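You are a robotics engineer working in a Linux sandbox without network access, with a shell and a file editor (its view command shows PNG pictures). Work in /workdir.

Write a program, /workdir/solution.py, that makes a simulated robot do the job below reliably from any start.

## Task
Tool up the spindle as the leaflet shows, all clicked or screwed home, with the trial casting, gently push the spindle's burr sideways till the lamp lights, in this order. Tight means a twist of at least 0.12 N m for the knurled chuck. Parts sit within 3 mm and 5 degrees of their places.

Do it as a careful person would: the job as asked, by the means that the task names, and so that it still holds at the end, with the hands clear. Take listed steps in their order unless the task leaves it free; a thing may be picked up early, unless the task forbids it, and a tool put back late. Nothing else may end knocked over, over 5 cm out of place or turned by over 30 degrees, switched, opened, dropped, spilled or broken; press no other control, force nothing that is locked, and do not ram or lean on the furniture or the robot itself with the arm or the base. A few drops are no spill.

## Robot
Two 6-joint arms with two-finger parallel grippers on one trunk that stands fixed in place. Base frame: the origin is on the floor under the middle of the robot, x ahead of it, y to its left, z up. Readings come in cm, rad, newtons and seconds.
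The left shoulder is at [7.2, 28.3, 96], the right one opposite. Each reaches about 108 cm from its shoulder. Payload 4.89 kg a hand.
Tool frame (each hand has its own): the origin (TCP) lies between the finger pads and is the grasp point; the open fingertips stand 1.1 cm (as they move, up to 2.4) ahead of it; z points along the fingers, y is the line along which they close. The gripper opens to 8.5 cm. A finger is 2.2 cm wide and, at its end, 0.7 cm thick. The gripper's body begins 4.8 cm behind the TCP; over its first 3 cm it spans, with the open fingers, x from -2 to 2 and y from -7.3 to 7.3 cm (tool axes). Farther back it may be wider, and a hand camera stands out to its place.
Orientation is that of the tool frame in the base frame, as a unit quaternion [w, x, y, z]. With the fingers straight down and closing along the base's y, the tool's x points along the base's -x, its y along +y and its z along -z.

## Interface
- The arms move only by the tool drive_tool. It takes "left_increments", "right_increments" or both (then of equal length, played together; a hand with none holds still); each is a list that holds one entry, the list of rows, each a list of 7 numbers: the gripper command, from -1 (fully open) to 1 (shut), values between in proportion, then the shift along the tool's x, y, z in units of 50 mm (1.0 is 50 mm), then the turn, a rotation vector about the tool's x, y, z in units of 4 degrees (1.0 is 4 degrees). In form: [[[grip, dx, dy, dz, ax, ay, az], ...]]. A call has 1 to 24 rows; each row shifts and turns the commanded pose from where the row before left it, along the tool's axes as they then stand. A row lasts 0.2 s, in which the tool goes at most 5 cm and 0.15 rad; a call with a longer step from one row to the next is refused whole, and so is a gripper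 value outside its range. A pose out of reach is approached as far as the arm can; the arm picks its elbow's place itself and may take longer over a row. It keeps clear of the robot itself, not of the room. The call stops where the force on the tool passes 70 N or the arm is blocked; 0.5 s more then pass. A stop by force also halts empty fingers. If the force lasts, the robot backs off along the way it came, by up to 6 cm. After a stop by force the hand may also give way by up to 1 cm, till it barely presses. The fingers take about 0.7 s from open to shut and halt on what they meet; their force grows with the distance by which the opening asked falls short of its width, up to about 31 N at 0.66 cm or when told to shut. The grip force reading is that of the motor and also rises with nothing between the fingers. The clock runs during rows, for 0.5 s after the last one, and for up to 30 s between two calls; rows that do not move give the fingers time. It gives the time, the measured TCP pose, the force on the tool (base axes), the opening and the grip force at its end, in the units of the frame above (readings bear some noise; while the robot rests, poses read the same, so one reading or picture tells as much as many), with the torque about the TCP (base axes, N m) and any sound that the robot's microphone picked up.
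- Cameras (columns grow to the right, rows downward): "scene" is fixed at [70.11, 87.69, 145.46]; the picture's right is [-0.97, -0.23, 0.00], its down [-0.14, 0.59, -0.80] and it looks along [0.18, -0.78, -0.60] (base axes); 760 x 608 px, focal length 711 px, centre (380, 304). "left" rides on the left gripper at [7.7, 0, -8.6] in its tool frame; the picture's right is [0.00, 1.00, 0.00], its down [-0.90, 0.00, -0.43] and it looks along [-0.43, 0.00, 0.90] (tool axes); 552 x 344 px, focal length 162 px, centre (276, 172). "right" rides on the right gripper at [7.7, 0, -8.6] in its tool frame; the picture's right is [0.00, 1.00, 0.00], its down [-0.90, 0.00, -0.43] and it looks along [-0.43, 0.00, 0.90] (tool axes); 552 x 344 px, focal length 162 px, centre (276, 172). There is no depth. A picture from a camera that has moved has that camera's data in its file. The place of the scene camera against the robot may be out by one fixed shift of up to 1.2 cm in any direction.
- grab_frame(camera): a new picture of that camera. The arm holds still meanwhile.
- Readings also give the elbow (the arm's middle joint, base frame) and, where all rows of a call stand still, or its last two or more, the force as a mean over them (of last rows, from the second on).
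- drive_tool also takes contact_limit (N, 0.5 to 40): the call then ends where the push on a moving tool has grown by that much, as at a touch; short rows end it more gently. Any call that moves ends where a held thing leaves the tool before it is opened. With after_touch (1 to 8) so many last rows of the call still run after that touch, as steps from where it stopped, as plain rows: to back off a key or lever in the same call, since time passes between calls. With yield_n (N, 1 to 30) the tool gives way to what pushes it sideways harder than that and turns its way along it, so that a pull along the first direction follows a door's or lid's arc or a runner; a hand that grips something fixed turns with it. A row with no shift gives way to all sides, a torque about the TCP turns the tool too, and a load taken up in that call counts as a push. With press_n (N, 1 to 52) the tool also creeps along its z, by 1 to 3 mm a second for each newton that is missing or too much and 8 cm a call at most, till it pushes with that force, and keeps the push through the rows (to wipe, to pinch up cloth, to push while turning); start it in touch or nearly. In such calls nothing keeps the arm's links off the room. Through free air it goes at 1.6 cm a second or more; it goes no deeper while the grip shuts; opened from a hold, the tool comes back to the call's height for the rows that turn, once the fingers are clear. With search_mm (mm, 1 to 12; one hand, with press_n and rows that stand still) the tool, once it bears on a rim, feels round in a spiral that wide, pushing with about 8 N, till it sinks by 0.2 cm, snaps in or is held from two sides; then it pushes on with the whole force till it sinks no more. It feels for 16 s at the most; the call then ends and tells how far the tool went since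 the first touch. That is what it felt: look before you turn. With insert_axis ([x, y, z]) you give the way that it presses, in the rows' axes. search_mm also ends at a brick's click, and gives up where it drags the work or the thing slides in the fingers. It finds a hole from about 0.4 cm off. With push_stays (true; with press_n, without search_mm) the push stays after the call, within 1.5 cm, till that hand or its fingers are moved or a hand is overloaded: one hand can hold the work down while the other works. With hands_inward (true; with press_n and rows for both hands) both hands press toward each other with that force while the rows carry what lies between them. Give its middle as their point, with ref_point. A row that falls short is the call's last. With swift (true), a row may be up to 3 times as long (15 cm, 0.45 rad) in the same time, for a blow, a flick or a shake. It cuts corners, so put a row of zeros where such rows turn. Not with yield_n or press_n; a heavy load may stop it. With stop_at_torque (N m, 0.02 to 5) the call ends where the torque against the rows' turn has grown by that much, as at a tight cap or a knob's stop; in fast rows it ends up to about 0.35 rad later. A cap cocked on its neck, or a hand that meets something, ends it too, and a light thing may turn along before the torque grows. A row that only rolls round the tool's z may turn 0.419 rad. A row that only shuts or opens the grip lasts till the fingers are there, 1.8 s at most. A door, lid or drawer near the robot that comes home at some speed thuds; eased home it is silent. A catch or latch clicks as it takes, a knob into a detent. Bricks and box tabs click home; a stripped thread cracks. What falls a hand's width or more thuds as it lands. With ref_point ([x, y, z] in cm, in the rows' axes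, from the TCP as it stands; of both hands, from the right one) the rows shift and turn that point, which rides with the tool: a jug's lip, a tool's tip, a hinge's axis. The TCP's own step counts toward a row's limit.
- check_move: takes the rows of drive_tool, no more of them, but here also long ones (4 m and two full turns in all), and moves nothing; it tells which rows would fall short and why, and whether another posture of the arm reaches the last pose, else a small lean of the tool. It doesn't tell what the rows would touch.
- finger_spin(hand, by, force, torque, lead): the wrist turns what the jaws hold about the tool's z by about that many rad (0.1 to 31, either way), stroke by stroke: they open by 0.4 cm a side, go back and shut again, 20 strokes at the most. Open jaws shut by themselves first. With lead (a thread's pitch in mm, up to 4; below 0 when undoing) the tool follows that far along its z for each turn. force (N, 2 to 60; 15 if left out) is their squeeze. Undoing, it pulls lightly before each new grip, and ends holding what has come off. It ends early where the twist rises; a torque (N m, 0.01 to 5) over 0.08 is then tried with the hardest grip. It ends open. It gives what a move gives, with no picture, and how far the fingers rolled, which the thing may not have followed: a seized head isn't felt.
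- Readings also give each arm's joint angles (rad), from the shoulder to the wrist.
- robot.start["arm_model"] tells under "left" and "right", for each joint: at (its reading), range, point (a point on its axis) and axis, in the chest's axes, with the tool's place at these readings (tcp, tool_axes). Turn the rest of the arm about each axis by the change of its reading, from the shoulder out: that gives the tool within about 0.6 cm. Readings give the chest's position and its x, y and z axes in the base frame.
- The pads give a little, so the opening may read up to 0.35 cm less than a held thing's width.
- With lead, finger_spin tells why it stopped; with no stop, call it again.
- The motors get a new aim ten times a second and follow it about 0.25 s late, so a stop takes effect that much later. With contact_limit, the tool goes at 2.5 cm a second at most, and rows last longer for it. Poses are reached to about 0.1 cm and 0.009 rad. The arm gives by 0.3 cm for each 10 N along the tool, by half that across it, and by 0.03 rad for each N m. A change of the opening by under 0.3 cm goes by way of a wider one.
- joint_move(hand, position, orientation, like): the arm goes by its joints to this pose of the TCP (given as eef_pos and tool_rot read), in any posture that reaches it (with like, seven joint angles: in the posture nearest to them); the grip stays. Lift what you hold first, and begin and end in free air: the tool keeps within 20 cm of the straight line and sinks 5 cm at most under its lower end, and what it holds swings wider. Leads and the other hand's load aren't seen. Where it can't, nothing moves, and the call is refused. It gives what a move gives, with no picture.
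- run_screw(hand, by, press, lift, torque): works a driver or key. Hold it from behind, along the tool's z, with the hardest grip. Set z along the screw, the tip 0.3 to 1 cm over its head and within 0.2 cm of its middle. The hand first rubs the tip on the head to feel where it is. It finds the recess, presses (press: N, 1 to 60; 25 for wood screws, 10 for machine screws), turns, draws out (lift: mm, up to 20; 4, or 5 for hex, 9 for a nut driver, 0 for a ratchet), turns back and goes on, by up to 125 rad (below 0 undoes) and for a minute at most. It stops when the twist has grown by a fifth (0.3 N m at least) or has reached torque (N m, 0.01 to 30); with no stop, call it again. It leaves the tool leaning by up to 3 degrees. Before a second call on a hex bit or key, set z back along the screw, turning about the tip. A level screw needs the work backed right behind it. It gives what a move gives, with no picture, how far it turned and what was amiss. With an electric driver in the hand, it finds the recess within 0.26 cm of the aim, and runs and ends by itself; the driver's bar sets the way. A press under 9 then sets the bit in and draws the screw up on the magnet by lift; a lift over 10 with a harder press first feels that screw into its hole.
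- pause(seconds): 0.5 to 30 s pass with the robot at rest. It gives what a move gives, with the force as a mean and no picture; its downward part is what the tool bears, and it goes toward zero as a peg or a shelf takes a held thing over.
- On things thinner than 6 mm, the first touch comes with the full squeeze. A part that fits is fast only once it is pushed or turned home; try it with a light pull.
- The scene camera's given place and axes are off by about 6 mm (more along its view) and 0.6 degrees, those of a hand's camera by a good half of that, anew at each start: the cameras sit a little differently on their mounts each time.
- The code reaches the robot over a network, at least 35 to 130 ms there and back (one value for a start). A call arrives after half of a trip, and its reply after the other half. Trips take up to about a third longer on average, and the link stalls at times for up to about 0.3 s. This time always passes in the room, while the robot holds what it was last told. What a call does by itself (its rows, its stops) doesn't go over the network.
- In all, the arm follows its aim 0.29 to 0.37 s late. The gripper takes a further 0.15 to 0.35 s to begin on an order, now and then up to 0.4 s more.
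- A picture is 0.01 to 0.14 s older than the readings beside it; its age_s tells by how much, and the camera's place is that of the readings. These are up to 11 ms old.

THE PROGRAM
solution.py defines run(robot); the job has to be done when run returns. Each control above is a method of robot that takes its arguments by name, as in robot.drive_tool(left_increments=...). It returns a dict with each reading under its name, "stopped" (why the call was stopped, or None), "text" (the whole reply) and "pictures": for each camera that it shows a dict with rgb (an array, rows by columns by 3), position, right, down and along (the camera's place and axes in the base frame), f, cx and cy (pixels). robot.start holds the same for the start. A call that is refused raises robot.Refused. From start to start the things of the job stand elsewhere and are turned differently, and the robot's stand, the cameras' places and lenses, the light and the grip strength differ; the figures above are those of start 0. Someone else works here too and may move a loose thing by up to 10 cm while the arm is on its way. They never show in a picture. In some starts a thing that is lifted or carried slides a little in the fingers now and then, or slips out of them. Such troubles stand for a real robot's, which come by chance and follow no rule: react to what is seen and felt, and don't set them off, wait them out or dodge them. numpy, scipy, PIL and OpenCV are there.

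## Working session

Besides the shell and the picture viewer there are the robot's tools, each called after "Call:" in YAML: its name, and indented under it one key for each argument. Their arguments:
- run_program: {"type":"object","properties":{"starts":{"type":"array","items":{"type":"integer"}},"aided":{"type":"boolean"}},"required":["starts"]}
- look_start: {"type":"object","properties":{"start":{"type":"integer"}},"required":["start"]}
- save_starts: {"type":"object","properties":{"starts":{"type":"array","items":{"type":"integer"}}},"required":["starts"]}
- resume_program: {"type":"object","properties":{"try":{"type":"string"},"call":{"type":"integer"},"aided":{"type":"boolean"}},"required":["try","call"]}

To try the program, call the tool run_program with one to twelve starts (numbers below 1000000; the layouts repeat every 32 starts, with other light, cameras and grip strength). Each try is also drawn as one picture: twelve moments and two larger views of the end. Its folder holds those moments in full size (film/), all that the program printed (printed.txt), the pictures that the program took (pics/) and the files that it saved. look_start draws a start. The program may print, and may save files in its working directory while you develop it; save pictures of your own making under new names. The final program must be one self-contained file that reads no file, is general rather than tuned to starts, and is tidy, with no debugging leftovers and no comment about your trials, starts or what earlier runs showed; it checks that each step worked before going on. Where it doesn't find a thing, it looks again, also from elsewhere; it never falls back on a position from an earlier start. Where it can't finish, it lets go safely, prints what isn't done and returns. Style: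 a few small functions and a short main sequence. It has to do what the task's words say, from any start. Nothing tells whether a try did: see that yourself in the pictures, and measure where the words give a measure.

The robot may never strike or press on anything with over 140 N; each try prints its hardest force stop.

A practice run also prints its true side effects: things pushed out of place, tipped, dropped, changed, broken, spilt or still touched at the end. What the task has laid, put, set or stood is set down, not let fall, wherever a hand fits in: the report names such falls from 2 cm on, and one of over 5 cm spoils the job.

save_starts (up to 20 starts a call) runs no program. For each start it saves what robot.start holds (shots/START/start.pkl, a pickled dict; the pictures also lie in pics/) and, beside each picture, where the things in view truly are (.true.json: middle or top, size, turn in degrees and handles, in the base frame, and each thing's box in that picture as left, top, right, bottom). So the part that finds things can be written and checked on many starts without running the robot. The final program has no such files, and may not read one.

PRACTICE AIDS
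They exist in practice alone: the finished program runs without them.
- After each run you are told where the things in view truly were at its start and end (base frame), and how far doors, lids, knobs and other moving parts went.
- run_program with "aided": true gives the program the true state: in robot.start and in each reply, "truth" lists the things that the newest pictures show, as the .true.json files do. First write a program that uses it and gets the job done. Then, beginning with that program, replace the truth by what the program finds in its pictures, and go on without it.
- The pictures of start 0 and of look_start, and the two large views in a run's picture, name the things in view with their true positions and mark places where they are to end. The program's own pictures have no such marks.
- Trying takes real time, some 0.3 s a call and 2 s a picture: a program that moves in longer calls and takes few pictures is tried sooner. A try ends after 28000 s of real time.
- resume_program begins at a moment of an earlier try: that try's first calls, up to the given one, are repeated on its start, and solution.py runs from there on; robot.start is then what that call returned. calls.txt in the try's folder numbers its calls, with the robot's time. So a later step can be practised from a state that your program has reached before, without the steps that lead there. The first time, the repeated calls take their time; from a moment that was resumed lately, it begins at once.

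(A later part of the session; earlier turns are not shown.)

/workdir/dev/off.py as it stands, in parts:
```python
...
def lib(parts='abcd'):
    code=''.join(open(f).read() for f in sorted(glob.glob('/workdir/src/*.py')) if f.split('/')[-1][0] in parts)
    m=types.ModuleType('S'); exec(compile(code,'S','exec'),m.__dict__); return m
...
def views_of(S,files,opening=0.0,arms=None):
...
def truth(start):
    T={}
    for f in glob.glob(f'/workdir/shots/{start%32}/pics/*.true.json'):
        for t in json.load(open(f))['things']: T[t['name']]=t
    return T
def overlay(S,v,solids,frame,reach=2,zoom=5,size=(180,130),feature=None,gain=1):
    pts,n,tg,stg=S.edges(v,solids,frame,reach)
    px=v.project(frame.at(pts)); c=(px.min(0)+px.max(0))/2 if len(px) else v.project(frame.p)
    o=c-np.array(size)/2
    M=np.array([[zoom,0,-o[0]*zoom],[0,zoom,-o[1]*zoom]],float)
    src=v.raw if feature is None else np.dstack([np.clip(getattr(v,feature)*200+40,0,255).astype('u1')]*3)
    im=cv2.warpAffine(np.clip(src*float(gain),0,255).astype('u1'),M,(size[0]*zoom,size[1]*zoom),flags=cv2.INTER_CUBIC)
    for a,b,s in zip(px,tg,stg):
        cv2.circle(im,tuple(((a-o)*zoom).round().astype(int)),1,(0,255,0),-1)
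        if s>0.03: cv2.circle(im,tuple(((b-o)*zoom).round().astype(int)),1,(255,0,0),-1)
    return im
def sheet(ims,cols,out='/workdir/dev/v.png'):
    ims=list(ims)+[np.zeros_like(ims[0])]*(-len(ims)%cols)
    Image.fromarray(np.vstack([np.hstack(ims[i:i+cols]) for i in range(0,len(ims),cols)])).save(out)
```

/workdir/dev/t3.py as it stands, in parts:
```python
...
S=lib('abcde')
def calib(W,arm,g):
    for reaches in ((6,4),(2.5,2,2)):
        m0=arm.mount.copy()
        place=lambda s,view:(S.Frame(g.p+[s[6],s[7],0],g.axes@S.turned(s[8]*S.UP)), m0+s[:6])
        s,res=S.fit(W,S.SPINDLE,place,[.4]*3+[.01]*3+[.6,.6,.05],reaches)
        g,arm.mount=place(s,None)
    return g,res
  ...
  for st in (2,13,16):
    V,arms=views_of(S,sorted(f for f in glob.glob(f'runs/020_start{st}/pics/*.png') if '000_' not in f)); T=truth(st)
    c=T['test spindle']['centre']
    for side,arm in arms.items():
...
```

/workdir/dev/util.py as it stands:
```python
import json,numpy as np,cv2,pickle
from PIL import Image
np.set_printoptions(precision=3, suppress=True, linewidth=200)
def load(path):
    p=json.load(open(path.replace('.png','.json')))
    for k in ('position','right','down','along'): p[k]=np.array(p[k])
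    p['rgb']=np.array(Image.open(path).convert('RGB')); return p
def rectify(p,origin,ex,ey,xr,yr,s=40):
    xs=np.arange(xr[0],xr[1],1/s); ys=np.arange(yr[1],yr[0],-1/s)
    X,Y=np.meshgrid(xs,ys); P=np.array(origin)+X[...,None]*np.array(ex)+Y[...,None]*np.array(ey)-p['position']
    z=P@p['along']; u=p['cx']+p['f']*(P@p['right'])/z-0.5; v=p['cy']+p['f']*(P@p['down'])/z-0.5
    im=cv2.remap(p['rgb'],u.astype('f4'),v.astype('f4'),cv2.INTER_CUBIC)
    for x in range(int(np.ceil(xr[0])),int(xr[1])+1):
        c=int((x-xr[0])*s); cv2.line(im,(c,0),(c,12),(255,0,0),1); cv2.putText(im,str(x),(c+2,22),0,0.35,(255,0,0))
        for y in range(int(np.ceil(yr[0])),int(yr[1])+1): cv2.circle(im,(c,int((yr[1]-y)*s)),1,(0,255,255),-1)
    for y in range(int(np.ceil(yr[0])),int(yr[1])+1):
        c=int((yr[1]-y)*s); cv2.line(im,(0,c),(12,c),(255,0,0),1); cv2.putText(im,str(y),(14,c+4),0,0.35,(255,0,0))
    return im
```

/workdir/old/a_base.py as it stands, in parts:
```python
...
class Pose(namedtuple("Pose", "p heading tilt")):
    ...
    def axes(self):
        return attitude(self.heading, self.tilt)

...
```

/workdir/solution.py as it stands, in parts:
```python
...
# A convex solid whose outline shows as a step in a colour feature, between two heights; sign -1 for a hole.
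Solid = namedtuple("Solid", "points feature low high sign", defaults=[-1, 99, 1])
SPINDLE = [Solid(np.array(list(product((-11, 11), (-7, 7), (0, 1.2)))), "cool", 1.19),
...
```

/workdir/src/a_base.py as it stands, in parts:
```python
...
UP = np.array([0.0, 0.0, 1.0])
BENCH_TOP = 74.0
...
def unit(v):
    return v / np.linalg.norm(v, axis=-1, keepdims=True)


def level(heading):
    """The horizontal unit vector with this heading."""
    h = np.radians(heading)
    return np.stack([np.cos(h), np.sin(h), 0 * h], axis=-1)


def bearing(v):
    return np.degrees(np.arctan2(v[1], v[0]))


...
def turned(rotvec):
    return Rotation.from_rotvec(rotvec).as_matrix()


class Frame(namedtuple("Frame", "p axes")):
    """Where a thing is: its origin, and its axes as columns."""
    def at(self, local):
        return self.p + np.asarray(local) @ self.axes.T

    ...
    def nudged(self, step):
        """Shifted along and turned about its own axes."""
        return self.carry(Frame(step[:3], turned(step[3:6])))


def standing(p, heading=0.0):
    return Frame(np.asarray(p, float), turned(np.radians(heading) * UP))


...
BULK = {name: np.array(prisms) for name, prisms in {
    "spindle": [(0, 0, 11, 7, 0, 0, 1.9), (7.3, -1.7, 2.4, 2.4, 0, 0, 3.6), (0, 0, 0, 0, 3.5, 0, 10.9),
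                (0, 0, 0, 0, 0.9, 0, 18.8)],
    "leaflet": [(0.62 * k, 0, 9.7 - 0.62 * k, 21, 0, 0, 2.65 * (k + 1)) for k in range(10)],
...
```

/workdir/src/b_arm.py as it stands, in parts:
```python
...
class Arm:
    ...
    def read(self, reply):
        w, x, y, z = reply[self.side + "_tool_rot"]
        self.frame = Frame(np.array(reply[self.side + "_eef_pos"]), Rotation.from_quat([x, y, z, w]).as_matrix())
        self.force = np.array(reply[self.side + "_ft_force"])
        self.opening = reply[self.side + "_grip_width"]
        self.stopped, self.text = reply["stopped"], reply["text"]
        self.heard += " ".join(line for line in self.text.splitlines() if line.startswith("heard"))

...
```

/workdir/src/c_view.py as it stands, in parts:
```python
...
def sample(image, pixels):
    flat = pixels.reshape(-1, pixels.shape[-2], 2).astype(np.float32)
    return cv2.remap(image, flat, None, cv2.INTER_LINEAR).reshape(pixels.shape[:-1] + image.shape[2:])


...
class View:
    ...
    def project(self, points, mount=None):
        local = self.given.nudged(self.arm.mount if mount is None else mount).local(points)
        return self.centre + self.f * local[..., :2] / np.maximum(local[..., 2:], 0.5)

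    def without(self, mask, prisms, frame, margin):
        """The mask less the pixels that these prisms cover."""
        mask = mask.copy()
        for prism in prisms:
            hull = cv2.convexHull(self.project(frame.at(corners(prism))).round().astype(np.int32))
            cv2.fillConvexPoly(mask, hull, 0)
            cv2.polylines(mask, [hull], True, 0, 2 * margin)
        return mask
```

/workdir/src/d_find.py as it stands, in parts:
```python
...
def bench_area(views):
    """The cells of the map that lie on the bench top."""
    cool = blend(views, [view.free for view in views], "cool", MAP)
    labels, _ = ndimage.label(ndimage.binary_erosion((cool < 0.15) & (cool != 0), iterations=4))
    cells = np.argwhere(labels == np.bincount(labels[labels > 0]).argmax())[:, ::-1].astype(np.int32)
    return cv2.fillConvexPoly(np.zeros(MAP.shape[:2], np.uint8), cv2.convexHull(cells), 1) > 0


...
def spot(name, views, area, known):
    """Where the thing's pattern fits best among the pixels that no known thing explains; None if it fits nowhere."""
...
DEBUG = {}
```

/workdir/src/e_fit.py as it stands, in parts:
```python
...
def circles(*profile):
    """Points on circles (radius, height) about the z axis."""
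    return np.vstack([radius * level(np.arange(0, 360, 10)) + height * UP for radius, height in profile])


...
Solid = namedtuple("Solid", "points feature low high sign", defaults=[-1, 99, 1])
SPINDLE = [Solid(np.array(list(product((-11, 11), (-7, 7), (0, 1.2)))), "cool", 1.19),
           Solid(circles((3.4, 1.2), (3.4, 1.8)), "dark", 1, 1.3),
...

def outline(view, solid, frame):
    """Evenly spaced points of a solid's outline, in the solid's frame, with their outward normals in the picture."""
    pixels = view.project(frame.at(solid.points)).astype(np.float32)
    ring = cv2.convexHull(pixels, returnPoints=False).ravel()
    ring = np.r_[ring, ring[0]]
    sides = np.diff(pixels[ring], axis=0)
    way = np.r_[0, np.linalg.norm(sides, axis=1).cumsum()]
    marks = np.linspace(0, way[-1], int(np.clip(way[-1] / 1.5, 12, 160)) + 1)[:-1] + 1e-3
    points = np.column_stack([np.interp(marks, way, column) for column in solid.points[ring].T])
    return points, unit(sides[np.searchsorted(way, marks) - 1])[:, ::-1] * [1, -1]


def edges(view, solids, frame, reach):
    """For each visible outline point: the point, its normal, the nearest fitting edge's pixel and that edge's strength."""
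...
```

View /workdir/dev/v.png

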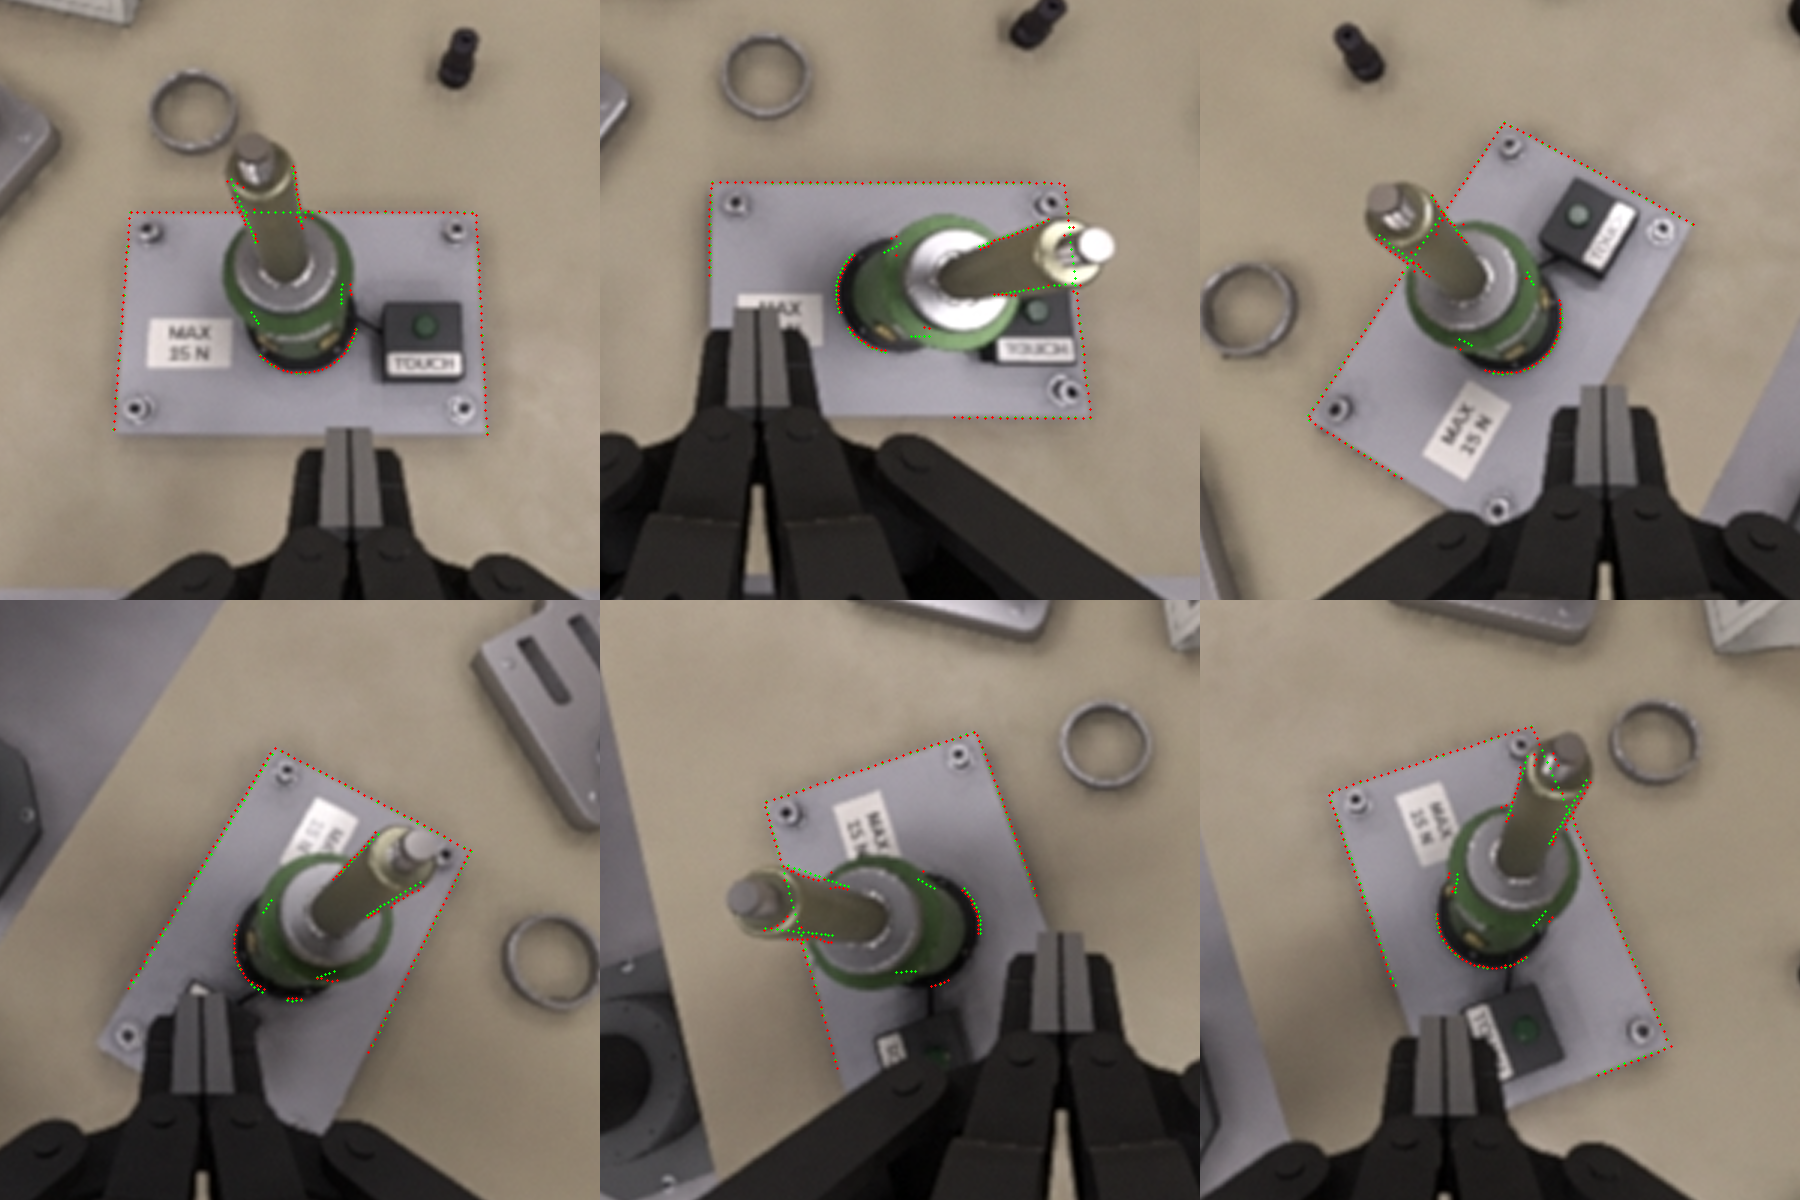

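```bash
cd /workdir; cat > dev/t5.py <<'E'
from t3 import *
import itertools
data=[]
for st in (2,13,16):
    V,arms=views_of(S,sorted(f for f in glob.glob(f'runs/020_start{st}/pics/*.png') if '000_' not in f)); T=truth(st)
    for side,arm in arms.items(): data.append((st,arm,[v for v in V if v.arm is arm][:8],T['test spindle']['centre']))
def model(h,rn=0.99,rf=2.9,zf=9.9):
    return [S.Solid(np.array(list(itertools.product((-11, 11), (-7, 7), (0, h)))), "cool", h-.01),
           S.Solid(S.circles((3.35, h), (3.35, h+.6)), "dark", 1, h+.1),
           S.Solid(S.circles((rf, zf-1), (rf, zf)), "green", zf-.01),
           S.Solid(S.circles((rn, 11), (rn, 17.9)), "dark", 12.5, 17.5)]
for h in (1.0,1.2,1.4):
    S.SPINDLE=model(h)
    for st,arm,W,c in data:
        arm.mount=np.zeros(6)
        g,res=calib(W,arm,S.standing([c[0]+.2,c[1]-.2,74],-88))
        line=''
        for so in S.SPINDLE:
            D=[]
            for v in W[2:]:
                p,n,tg,sg=S.edges(v,[so],g,2); ok=sg[:,0]>0.03
                D+=list((np.linalg.norm(g.at(p)-v.given.p,axis=1)/162*((tg-v.project(g.at(p)))*n).sum(1))[ok])
            D=np.array(D); line+=f' {np.median(D):+.2f}/{np.median(abs(D-np.median(D))):.3f}({len(D)})'
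        print(h,st,arm.side[0],(g.p-[c[0],c[1],74])[:2],arm.mount[:3].round(2),np.degrees(arm.mount[3:]).round(2),np.median(abs(res)).round(3),line)
E
python3 dev/t5.py
```

```text
1.0 2 l [-0.002 -0.096] [-0.38 -0.22  0.68] [-0.07  0.06  0.28] 0.2  +0.02/0.041(620) +0.00/0.000(1) -0.06/0.050(256) -0.04/0.044(201)
1.0 2 r [ 0.121 -0.02 ] [-0.15  0.12  0.24] [ 0.02 -0.07 -0.09] 0.189  +0.01/0.029(612) +nan/nan(0) -0.13/0.042(228) -0.03/0.050(176)
1.0 13 l [0.049 0.066] [-0.08  0.09  0.07] [0.06 0.29 0.43] 0.168  +0.02/0.024(636) +0.12/0.000(1) -0.07/0.052(244) -0.03/0.032(191)
1.0 13 r [-0.017  0.166] [-0.2  -0.1   0.78] [ 0.06 -0.16 -0.23] 0.206  +0.02/0.031(601) +0.02/0.000(1) -0.12/0.050(251) -0.03/0.040(188)
1.0 16 l [0.022 0.104] [-0.01  0.15 -0.08] [ 0.13 -0.07  0.57] 0.172  +0.02/0.028(636) +0.05/0.009(2) -0.07/0.053(238) -0.02/0.029(186)
1.0 16 r [-0.117 -0.001] [-0.13 -0.11  0.88] [-0.15 -0.22 -0.67] 0.201  +0.02/0.027(601) +nan/nan(0) -0.11/0.046(251) -0.04/0.038(195)
1.2 2 l [-0.021 -0.113] [-0.33 -0.23  0.53] [-0.07  0.02  0.11] 0.128  +0.01/0.029(626) -0.00/0.018(155) -0.01/0.030(257) -0.04/0.038(198)
1.2 2 r [ 0.14  -0.003] [-0.27  0.03  0.01] [-0.04  0.13 -0.16] 0.188  +0.02/0.034(612) -0.04/0.028(155) -0.06/0.042(231) -0.05/0.049(173)
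1.2 13 l [0.009 0.027] [ 0.04  0.07 -0.13] [0.08 0.19 0.19] 0.121  +0.02/0.020(636) +0.01/0.023(162) -0.01/0.024(246) -0.02/0.028(188)
1.2 13 r [0.003 0.161] [-0.21 -0.1   0.57] [ 0.14 -0.12 -0.27] 0.174  +0.03/0.035(602) -0.02/0.022(149) -0.06/0.034(253) -0.04/0.040(183)
1.2 16 l [-0.005  0.074] [ 0.04  0.13 -0.25] [ 0.11 -0.09  0.44] 0.124  +0.01/0.017(637) +0.00/0.023(162) -0.02/0.031(239) -0.02/0.022(178)
1.2 16 r [-0.079 -0.019] [-0.09 -0.09  0.65] [ 0.02 -0.25 -0.7 ] 0.187  +0.04/0.037(597) -0.01/0.031(152) -0.04/0.030(253) -0.04/0.048(190)
1.4 2 l [-0.044 -0.112] [-0.29 -0.25  0.41] [-0.09 -0.02 -0.01] 0.126  -0.01/0.028(625) +0.00/0.021(156) +0.03/0.020(258) -0.03/0.036(194)
1.4 2 r [ 0.11  -0.002] [-0.26  0.07 -0.17] [ 0.04  0.07 -0.02] 0.151  +0.02/0.031(609) -0.04/0.023(154) -0.02/0.023(228) -0.05/0.044(170)
1.4 13 l [-0.008  0.024] [ 0.08  0.03 -0.28] [0.03 0.16 0.03] 0.124  +0.00/0.026(636) +0.01/0.019(162) +0.03/0.021(248) -0.02/0.030(185)
1.4 13 r [-0.022  0.157] [-0.23 -0.12  0.38] [ 0.11 -0.12 -0.19] 0.127  +0.01/0.030(602) -0.02/0.017(150) -0.01/0.019(252) -0.04/0.042(176)
1.4 16 l [-0.017  0.074] [ 0.05  0.11 -0.39] [ 0.11 -0.09  0.28] 0.101  -0.00/0.019(638) +0.00/0.020(163) +0.02/0.018(240) -0.02/0.026(179)
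1.4 16 r [-0.11  -0.013] [-0.16 -0.16  0.51] [-0.11 -0.15 -0.59] 0.124  +0.01/0.028(601) -0.00/0.019(153) +0.00/0.023(255) -0.05/0.042(187)
numpy/_core/fromnumeric.py:3860: RuntimeWarning: Mean of empty slice.
  return _methods._mean(a, axis=axis, dtype=dtype,
numpy/_core/_methods.py:144: RuntimeWarning: invalid value encountered in scalar divide
  ret = ret.dtype.type(ret / rcount)
```

```bash
cd /workdir; python3 - <<'E'
s=open('src/e_fit.py').read()
a=s.index('SPINDLE = '); b=s.index('def outline')
s=s[:a]+'''SPINDLE = [Solid(np.array(list(product((-11, 11), (-7, 7), (0, 1.4)))), "cool", 1.39),
           Solid(circles((3.35, 1.4), (3.35, 2)), "dark", 1, 1.5),
           Solid(circles((2.9, 8.9), (2.9, 9.9)), "green", 9.89),
           Solid(circles((0.96, 11), (0.96, 17.9)), "dark", 12.5, 17.5)]


'''+s[b:]
open('src/e_fit.py','w').write(s)
E
cat > dev/t6.py <<'E'
from t3 import *
from util import rectify
ims=[]
for run,st,name,idx in [('019',6,'rubber boot',None),('019',6,'knurled chuck',None),('019',6,'round burr',None),('019',4,'rubber boot',None),('019',4,'knurled chuck',None),('019',4,'clamp ring',None)]:
    V,arms=views_of(S,sorted(f for f in glob.glob(f'runs/{run}_start{st}/pics/*.png') if '000_' not in f)); T=truth(st)
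    c=T['test spindle']['centre']; arm=arms['right']; W=[v for v in V if v.arm is arm]
    g,res=calib(W[:6],arm,S.standing([c[0]+.2,c[1]-.2,74],-88))
    P=np.array(T[name]['centre'])*[1,1,0]+[0,0,74]+(g.p-[c[0],c[1],74])
    def q(v):
        d=P-v.given.p; px=v.project(P); 
        ok=20<px[0]<530 and 25<px[1]<320 and v.free[int(px[1]),int(px[0])]>0
        return ok*np.hypot(*d[:2])/np.linalg.norm(d)**2.2
    v=max(W,key=q); cam=v.given.nudged(arm.mount); d=S.unit((P-cam.p)*[1,1,0]); ex=np.cross(d,S.UP)
    p=dict(rgb=np.clip(255*(v.raw/255.)**0.6,0,255).astype('u1'),position=cam.p,right=cam.axes[:,0],down=cam.axes[:,1],along=cam.axes[:,2],f=v.f,cx=276,cy=172)
    print(name,np.degrees(np.arctan2(np.hypot(*(P-cam.p)[:2]),25)))
    ims.append(rectify(p,P,ex,S.UP,(-4,4),(-3,6),70))
sheet(ims,3)
E
python3 dev/t6.py
```

```text
rubber boot 39.239093029658434
knurled chuck 41.20861870452546
round burr 39.6411214256365
rubber boot 45.11902016188577
knurled chuck 46.99766942701049
clamp ring 32.178313660443536
```

View /workdir/dev/v.png

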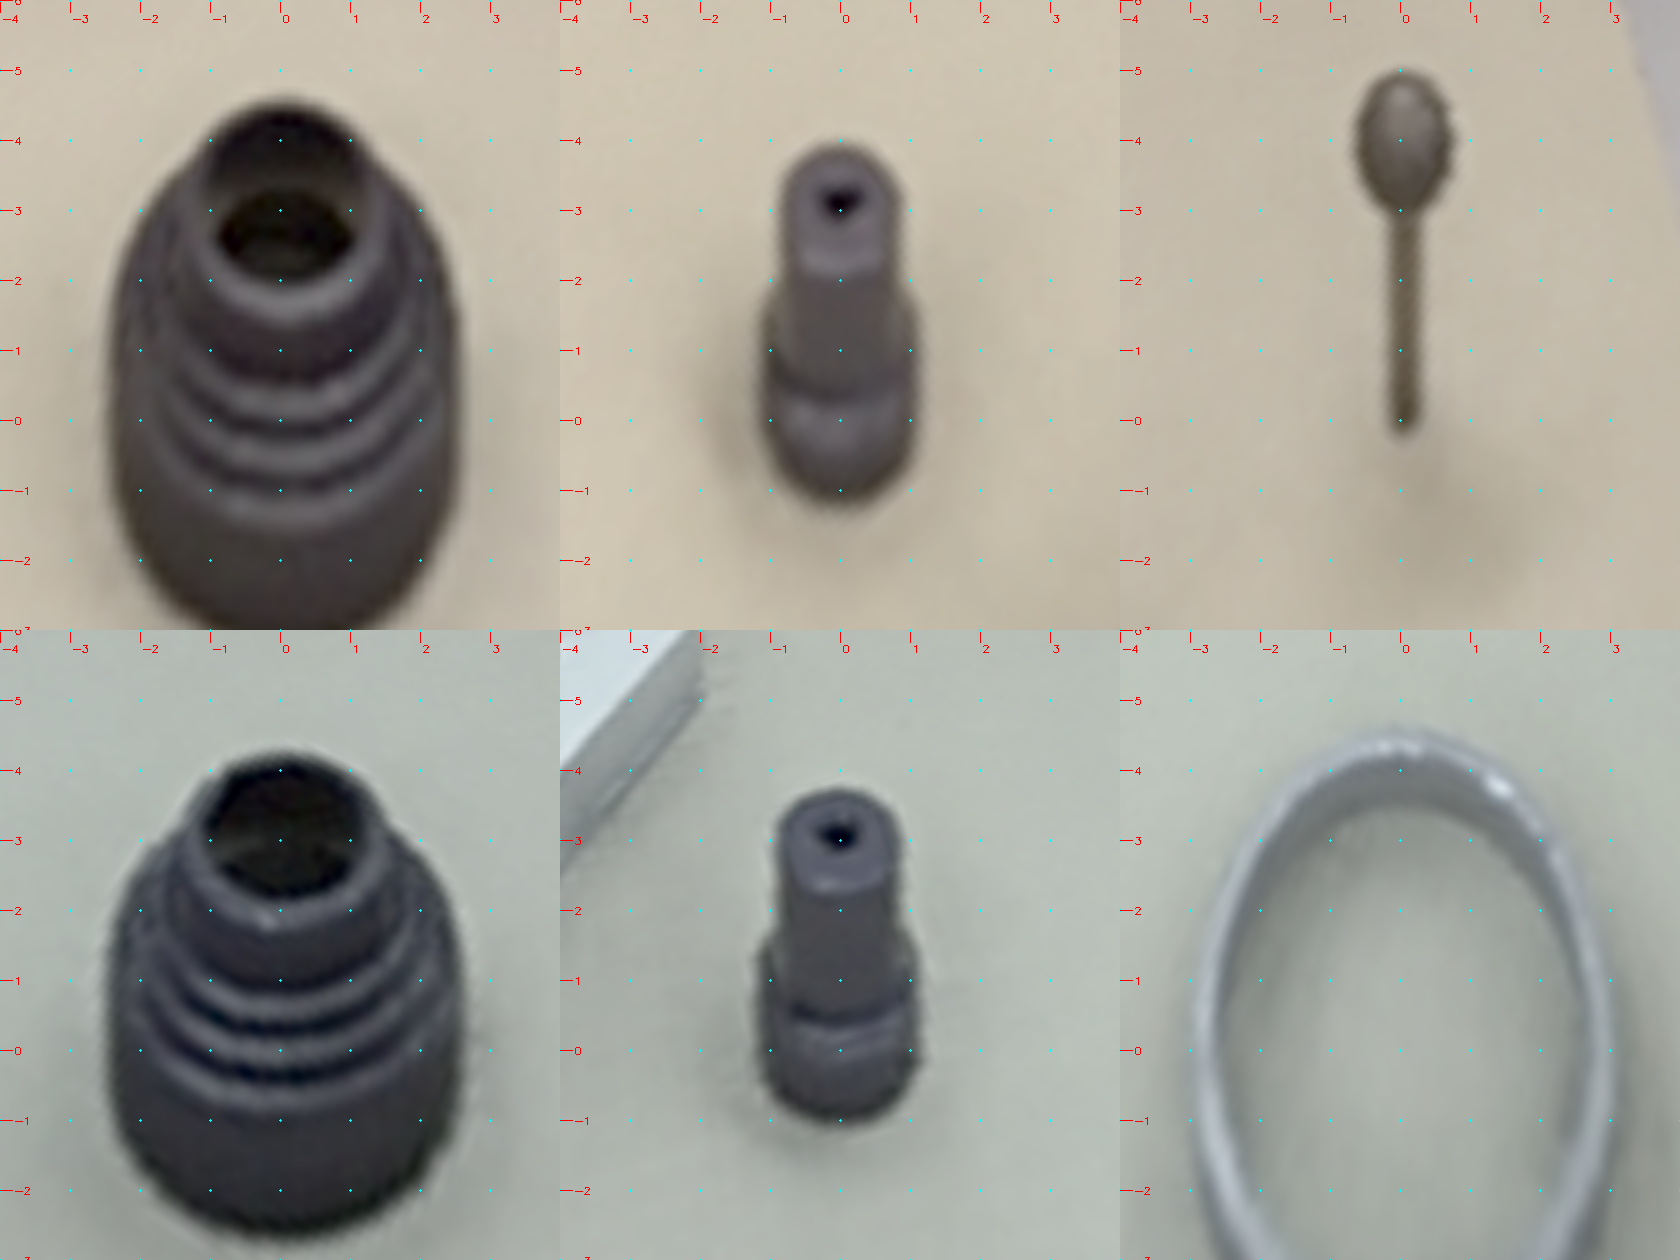

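```bash
cd /workdir; cat > src/e_fit.py <<'E'


# ---------------------------------------------------------------- fitting outlines to edges

def circles(*profile, x=0.0, y=0.0):
    """Points on level circles (radius, height) about (x, y)."""
    return np.vstack([[x, y, height] + radius * level(np.arange(0, 360, 10)) for radius, height in profile])


# Convex solids whose outlines show as a step in a colour feature, between two heights.
Solid = namedtuple("Solid", "points feature low high", defaults=[-1, 99])
SOLIDS = {
    "spindle": [Solid(np.array(list(product((-11, 11), (-7, 7), (0, 1.4)))), "cool", 1.39),
                Solid(circles((3.35, 1.4), (3.35, 2)), "dark", 1, 1.5),
                Solid(circles((2.9, 8.9), (2.9, 9.9)), "green", 9.89),
                Solid(circles((0.96, 11), (0.96, 17.9)), "dark", 12.5, 17.5)],
    "casting": [Solid(circles((0.95, 4.6), x=5), "dark")] + [
        Solid(np.vstack([circles((0.65, 1.5), x=x, y=y) for x in (-4.6, -0.5)]), "dark") for y in (-2, 2)],
    "boot": [Solid(circles((2.57, 0), (2.57, 1.2), (1.9, 2.0)), "dark"), Solid(circles((1.47, 2), (1.47, 3.2)), "dark")],
    "ring": [Solid(circles((2.92, 0), (2.92, 1.1)), "cool")],
    "chuck": [Solid(circles((1.16, 0), (1.16, 1.1)), "dark"), Solid(circles((0.87, 1.1), (0.87, 3.15)), "dark")],
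    "burr": [Solid(circles(*((0.73 * np.sin(a), 3.95 + 0.73 * np.cos(a)) for a in np.linspace(0, np.pi, 13))), "dark"),
             Solid(circles((0.25, 0), (0.25, 3.3)), "dark")],
}
Edges = namedtuple("Edges", "points normals pixels weights")


def outline(view, solid, frame):
    """Evenly spaced points of a solid's outline in its own frame, their pixels and their outward normals."""
    pixels = view.project(frame.at(solid.points)).astype(np.float32)
    ring = cv2.convexHull(pixels, returnPoints=False).ravel()
    ring = np.r_[ring, ring[0]]
    sides = np.diff(pixels[ring], axis=0)
    way = np.r_[0, np.linalg.norm(sides, axis=1).cumsum()]
    marks = np.linspace(0, way[-1], int(np.clip(way[-1] / 1.5, 12, 160)) + 1)[:-1] + 1e-3
    points = np.column_stack([np.interp(marks, way, column) for column in solid.points[ring].T])
    return points, view.project(frame.at(points)), unit(sides[np.searchsorted(way, marks) - 1])[:, ::-1] * [1, -1]


def edges(view, solids, frame, reach):
    """The outline's points that are in sight, each with the best edge within reach of it in the picture."""
    outlines = [outline(view, solid, frame) for solid in solids]
    steps, found = np.arange(-reach - 1.5, reach + 1.6, 0.5), []
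    for solid, (points, pixels, normals) in zip(solids, outlines):
        across = pixels[:, None] + steps[:, None] * normals[:, None]
        fall = -2 * np.gradient(sample(getattr(view, solid.feature), across), axis=1)
        peak = np.argmax((fall * (1 - 0.4 * (steps / steps[-1]) ** 2))[:, 3:-3], axis=1) + 3
        strength = fall[np.arange(len(peak)), peak]
        near = np.maximum(fall - strength[:, None] / 2, 0) * (np.abs(steps - steps[peak, None]) < 1.6)
        offset = (near * steps).sum(axis=1) / (near.sum(axis=1) + 1e-9)
        shown = (sample(view.free, across[:, 3:-3]).min(axis=1) > 0.9) & (solid.low < points[:, 2]) & (points[:, 2] < solid.high)
        for other, (_, rim, outward) in zip(solids, outlines):
            if other is not solid and other.feature == solid.feature:
                shown &= ((pixels[:, None] - rim) * outward).sum(axis=2).max(axis=1) > 1
        found.append(Edges(points, normals, pixels + offset[:, None] * normals, np.clip(strength / 0.08, 0, 1)))
        found[-1] = [column[shown] for column in found[-1]]
    return Edges(*map(np.concatenate, zip(*found)))


def fit(views, solids, place, leeway, reaches=(6, 3, 2)):
    """The steps, each within about its leeway, for which place(steps, view) -> (frame, camera mount) puts the
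    outlines on the pictures' edges; and the share of the outlines that then lies on an edge."""
    def misses(scaled):
        for view, found in zip(views, seen):
            frame, mount = place(scaled * leeway, view)
            yield ((view.project(frame.at(found.points), mount) - found.pixels) * found.normals).sum(axis=1)

    def misfit(scaled):
        return np.r_[weights * 0.1 * reach * np.arcsinh(np.concatenate(list(misses(scaled))) / (0.1 * reach)), 0.4 * scaled]

    scaled = np.zeros(len(leeway))
    for reach in reaches:
        seen = [edges(view, solids, place(scaled * leeway, view)[0], reach) for view in views]
        weights = np.concatenate([found.weights for found in seen])
        scaled = least_squares(misfit, scaled, max_nfev=12).x
    close = np.abs(np.concatenate(list(misses(scaled)))) < 0.8
    return scaled * leeway, (weights * close).sum() / (len(close) + 10)


def refined(name, views, frame, leeway, reaches=(6, 3, 2)):
    """A thing's frame after fitting it, shifted along and turned about the room's axes; and how well it fits."""
    def place(steps, _=None):
        middle = frame.at(MIDDLE[name] * UP)
        return Frame(middle + steps[:3] + turned(steps[3:]) @ (frame.p - middle), turned(steps[3:]) @ frame.axes), None

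    steps, share = fit(views, SOLIDS[name], place, np.array(leeway), reaches)
    return place(steps)[0], share


MIDDLE = {"casting": 0, "boot": 1.2, "ring": 0.55, "chuck": 1.4, "burr": 3.95}
ON_BENCH = [0.5, 0.5, 0, 0, 0, 0.05]
ANYHOW = [0.5, 0.5, 0.5, 0.3, 0.3, 0.3]


def locate(name, views, rough):
    """The exact frame of a thing near this rough one, standing or toppled; and how well it fits."""
    middle = rough.at(MIDDLE[name] * UP)
    views = sorted((view for view in views if view.shows(middle)), key=lambda view: np.linalg.norm(view.given.p - middle))[:4]
    if not views:
        return rough, 0.0
    best = refined(name, views, rough, ON_BENCH, (4, 3, 2))
    if best[1] > 0.75 or name == "casting":
        return best
    for lean, heading in product((20,) if name == "ring" else (50, 95), range(0, 360, 30)):
        axes = turned(np.radians(lean) * level(heading))
        lowest = min((solid.points @ axes[2]).min() for solid in SOLIDS[name])
        foot = (middle - MIDDLE[name] * axes[:, 2]) * [1, 1, 0] + (BENCH_TOP - lowest) * UP
        frame, share = refined(name, views, Frame(foot, axes), ANYHOW, (4, 3, 2))
        if share - 0.08 > best[1] and frame.axes[2, 2] < 0.985:
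            best = frame, share - 0.08
    return best


def calibrate(arm, views, spindle):
    """Find how the arm's camera sits on its mount, and the spindle's frame by this arm's readings."""
    def place(steps, _=None):
        return spindle.nudged([steps[6], steps[7], 0, 0, 0, steps[8]]), arm.mount + steps[:6]

    for reaches in ((6, 4), (3, 2), (2, 2)):
        steps, share = fit(views, SOLIDS["spindle"], place, np.array([0.4] * 3 + [0.01] * 3 + [0.6, 0.6, 0.05]), reaches)
        spindle, arm.mount = place(steps)
    return spindle, share
E
python3 - <<'E'
s=open('src/c_view.py').read()
s=s.replace('''    def without(self''','''    def shows(self, point):
        return sample(self.free, self.project(point + 1.5 * level(np.arange(0, 360, 60)))).min() > 0.9

    def without(self''')
open('src/c_view.py','w').write(s)
s=open('src/a_base.py').read()
s=s.replace('''(7.3, -1.7, 2.4, 2.4, 0, 0, 3.6), (0, 0, 0, 0, 3.5, 0, 10.9),
                (0, 0, 0, 0, 0.9, 0, 18.8)]''','''(6.4, -1.7, 3.3, 2.4, 0, 1.4, 3.8), (0, 0, 0, 0, 3.4, 1.4, 10.9),
                (0, 0, 0, 0, 1.0, 10.9, 18.8)]''').replace('(0, 0, 11, 7, 0, 0, 1.9)','(0, 0, 11, 7, 0, 0, 2.2)')
open('src/a_base.py','w').write(s)
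E
cat > dev/t7.py <<'E'
from off import *
S=lib('abcde')
NAMES=dict(spindle='test spindle',casting='trial casting',boot='rubber boot',ring='clamp ring',chuck='knurled chuck',burr='round burr',leaflet='leaflet',block='')
ims=[]
for d in sys.argv[1:]:
    st=int(d.split('start')[1])
    V,arms=views_of(S,sorted(f for f in glob.glob(f'{d}/pics/*.png') if '000_' not in f)); T=truth(st)
    t=time.time(); area=S.bench_area(V[:4]); known={}
    g=S.spot('spindle',V[:4],area,{})
    for side,arm in arms.items():
        sp,sh=S.calibrate(arm,[v for v in V if v.arm is arm][:8],g); print(st,side,sp.p[:2]-T['test spindle']['centre'][:2],round(sh,2))
    known['spindle']=sp
    for n in list(S.PATTERNS)[1:]:
        f=S.spot(n,V[4:] if n!='leaflet' else V[:4],area,known)
        if f is None: print(st,n,'none'); continue
        sh=0
        if n in S.SOLIDS:
            f,sh=S.locate(n,V,f)
            mid=f.at(S.MIDDLE[n]*S.UP)
            W=sorted((v for v in V if v.shows(mid)),key=lambda v:np.linalg.norm(v.given.p-mid))
            ims+=[overlay(S,v,S.SOLIDS[n],f,zoom=3 if n=='casting' else 5,size=(60,60) if n=='casting' else (36,36)) for v in W[:2]]
        known[n]=f; tr=T.get(NAMES[n])
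        c=f.at([0,0,tr['size'][2]/2]) if tr else 0
        print(st,n,round(S.DEBUG[n],2),round(sh,2),f.p,'tilt',round(np.degrees(np.arccos(min(1,f.axes[2,2])))),round(S.bearing(f.axes[:,0]),1),(c-tr['centre'],tr['yaw'],tr['tilt']) if tr else '',round(time.time()-t,1))
sheet(ims,10)
E
sed -i 's/    pts,n,tg,stg=S.edges(v,solids,frame,reach)/    pts,n,tg,stg=S.edges(v,solids,frame,reach); stg=stg*0.08/' dev/off.py
python3 dev/t7.py runs/020_start{2,13,16} runs/019_start{0,4}
```

```text
2 left [-0.035 -0.114] 0.85
2 right [0.115 0.002] 0.77
2 casting 0.67 0.9 [89.979 38.05  74.   ] tilt 0 -175.3 (array([-0.021, -0.05 ,  0.   ]), -176.0, 0) 8.6
2 leaflet 0.38 0 [115.25  30.5   74.  ] tilt 0 -12.0  10.3
2 boot 0.56 0.71 [ 99.891 -12.002  74.   ] tilt 0 2.9 (array([-0.009, -0.002,  0.   ]), 36.0, 0) 18.0
2 block 0.51 0 [ 91.25 -26.    74.  ] tilt 0 88.0  19.4
2 ring 0.25 0.65 [ 72.696 -34.995  74.   ] tilt 0 -1.4 (array([ 0.196, -0.095,  0.05 ]), -151.0, 0) 23.1
2 chuck 0.44 0.88 [ 97.997 -21.937  74.   ] tilt 0 -0.1 (array([-0.003, -0.037,  0.   ]), 8.0, 0) 24.2
2 burr 0.41 0.25 [ 92.26  -57.08   74.198] tilt 86 -87.6 (array([ -3.034, -23.904,  -1.23 ]), -81.0, 52) 32.9
13 left [-0.006  0.015] 0.85
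13 right [-0.019  0.154] 0.81
13 casting 0.7 0.86 [84.077 23.006 74.   ] tilt 0 -35.2 (array([-0.023,  0.006,  0.   ]), -35.0, 0) 8.0
13 leaflet 0.43 0 [110.5  29.   74. ] tilt 0 -12.0  9.6
13 boot 0.55 0.83 [ 67.428 -32.023  74.   ] tilt 0 5.1 (array([0.028, 0.077, 0.   ]), 91.0, 0) 10.7
13 block 0.52 0 [ 86.25 -30.75  74.  ] tilt 0 92.0  12.1
13 ring 0.28 0.8 [89.723  5.676 74.   ] tilt 0 -0.3 (array([0.023, 0.076, 0.05 ]), -173.0, 0) 12.9
13 chuck 0.5 0.83 [ 92.976 -12.172  74.   ] tilt 0 1.0 (array([-0.024,  0.128,  0.   ]), -8.0, 0) 13.7
13 burr 0.41 0.85 [ 83.698 -37.243  74.   ] tilt 0 -0.1 (array([-0.002,  0.157,  0.   ]), -156.0, 0) 16.4
16 left [-0.016  0.069] 0.84
16 right [-0.109 -0.015] 0.83
16 casting 0.74 0.85 [73.352 25.987 74.   ] tilt 0 92.1 (array([-0.048, -0.013,  0.   ]), 92.0, 0) 7.7
16 leaflet 0.4 0 [94.5  32.75 74.  ] tilt 0 12.0 (array([-0.1 ,  0.25, -0.05]), -79.0, 0) 9.3
16 boot 0.57 0.82 [ 69.018 -28.892  74.   ] tilt 0 2.0 (array([-0.082,  0.008,  0.   ]), -58.0, 0) 10.1
16 block 0.49 0 [ 86.25 -30.75  74.  ] tilt 0 92.0  11.4
16 ring 0.29 0.6 [ 88.287 -11.581  74.305] tilt 10 -9.2 (array([-0.079,  0.03 ,  0.346]), 30.0, 0) 15.6
16 chuck 0.52 0.95 [ 99.66  -35.292  74.   ] tilt 0 -0.5 (array([-0.04 ,  0.008,  0.   ]), -66.0, 0) 16.8
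16 burr 0.47 0.88 [92.054  1.504 74.   ] tilt 0 0.3 (array([-0.046,  0.104,  0.   ]), 139.0, 0) 19.9
0 left [-0.076 -0.102] 0.79
0 right [ 0.094 -0.038] 0.77
0 casting 0.71 0.7 [85.73  27.373 74.   ] tilt 0 173.0 (array([-0.07 , -0.127,  0.   ]), 173.0, 0) 8.7
0 leaflet 0.37 0 [115.75  29.5   74.  ] tilt 0 -15.0  10.2
0 boot 0.6 0.81 [ 72.247 -27.568  74.   ] tilt 0 5.7 (array([ 0.047, -0.068,  0.   ]), -175.0, 0) 10.9
0 block 0.56 0 [ 91.5 -21.   74. ] tilt 0 92.0  12.3
0 ring 0.29 0.55 [ 72.845 -15.036  74.   ] tilt 0 0.1 (array([ 0.045, -0.136,  0.05 ]), 118.0, 0) 16.1
0 chuck 0.5 0.89 [96.986 13.131 74.   ] tilt 0 0.0 (array([-0.014, -0.069,  0.   ]), -36.0, 0) 16.9
0 burr 0.47 0.86 [89.98  15.314 74.   ] tilt 0 -0.6 (array([-0.02 , -0.086,  0.   ]), 91.0, 0) 18.9
4 left [-0.004  0.011] 0.81
4 right [-0.116  0.071] 0.85
4 casting 0.71 0.85 [86.059 22.927 74.   ] tilt 0 -116.1 (array([-0.041,  0.027,  0.   ]), -116.0, 0) 8.7
4 leaflet 0.38 0 [114.5   24.25  74.  ] tilt 0 6.0  10.3
4 boot 0.6 0.82 [ 71.951 -26.078  74.   ] tilt 0 0.9 (array([-0.049,  0.022,  0.   ]), -24.0, 0) 11.0
4 block 0.47 0 [ 86.25 -31.    74.  ] tilt 0 92.0  12.4
4 ring 0.32 0.58 [90.042 -3.691 74.319] tilt 10 6.2 (array([ 0.002, -0.068,  0.36 ]), -95.0, 0) 16.4
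4 chuck 0.5 0.9 [ 79.048 -32.383  74.   ] tilt 0 0.0 (array([-0.052,  0.117,  0.   ]), 74.0, 0) 17.1
4 burr 0.45 0.79 [ 85.01  -23.863  74.   ] tilt 0 0.1 (array([-0.09 ,  0.137,  0.   ]), 161.0, 0) 19.1
```

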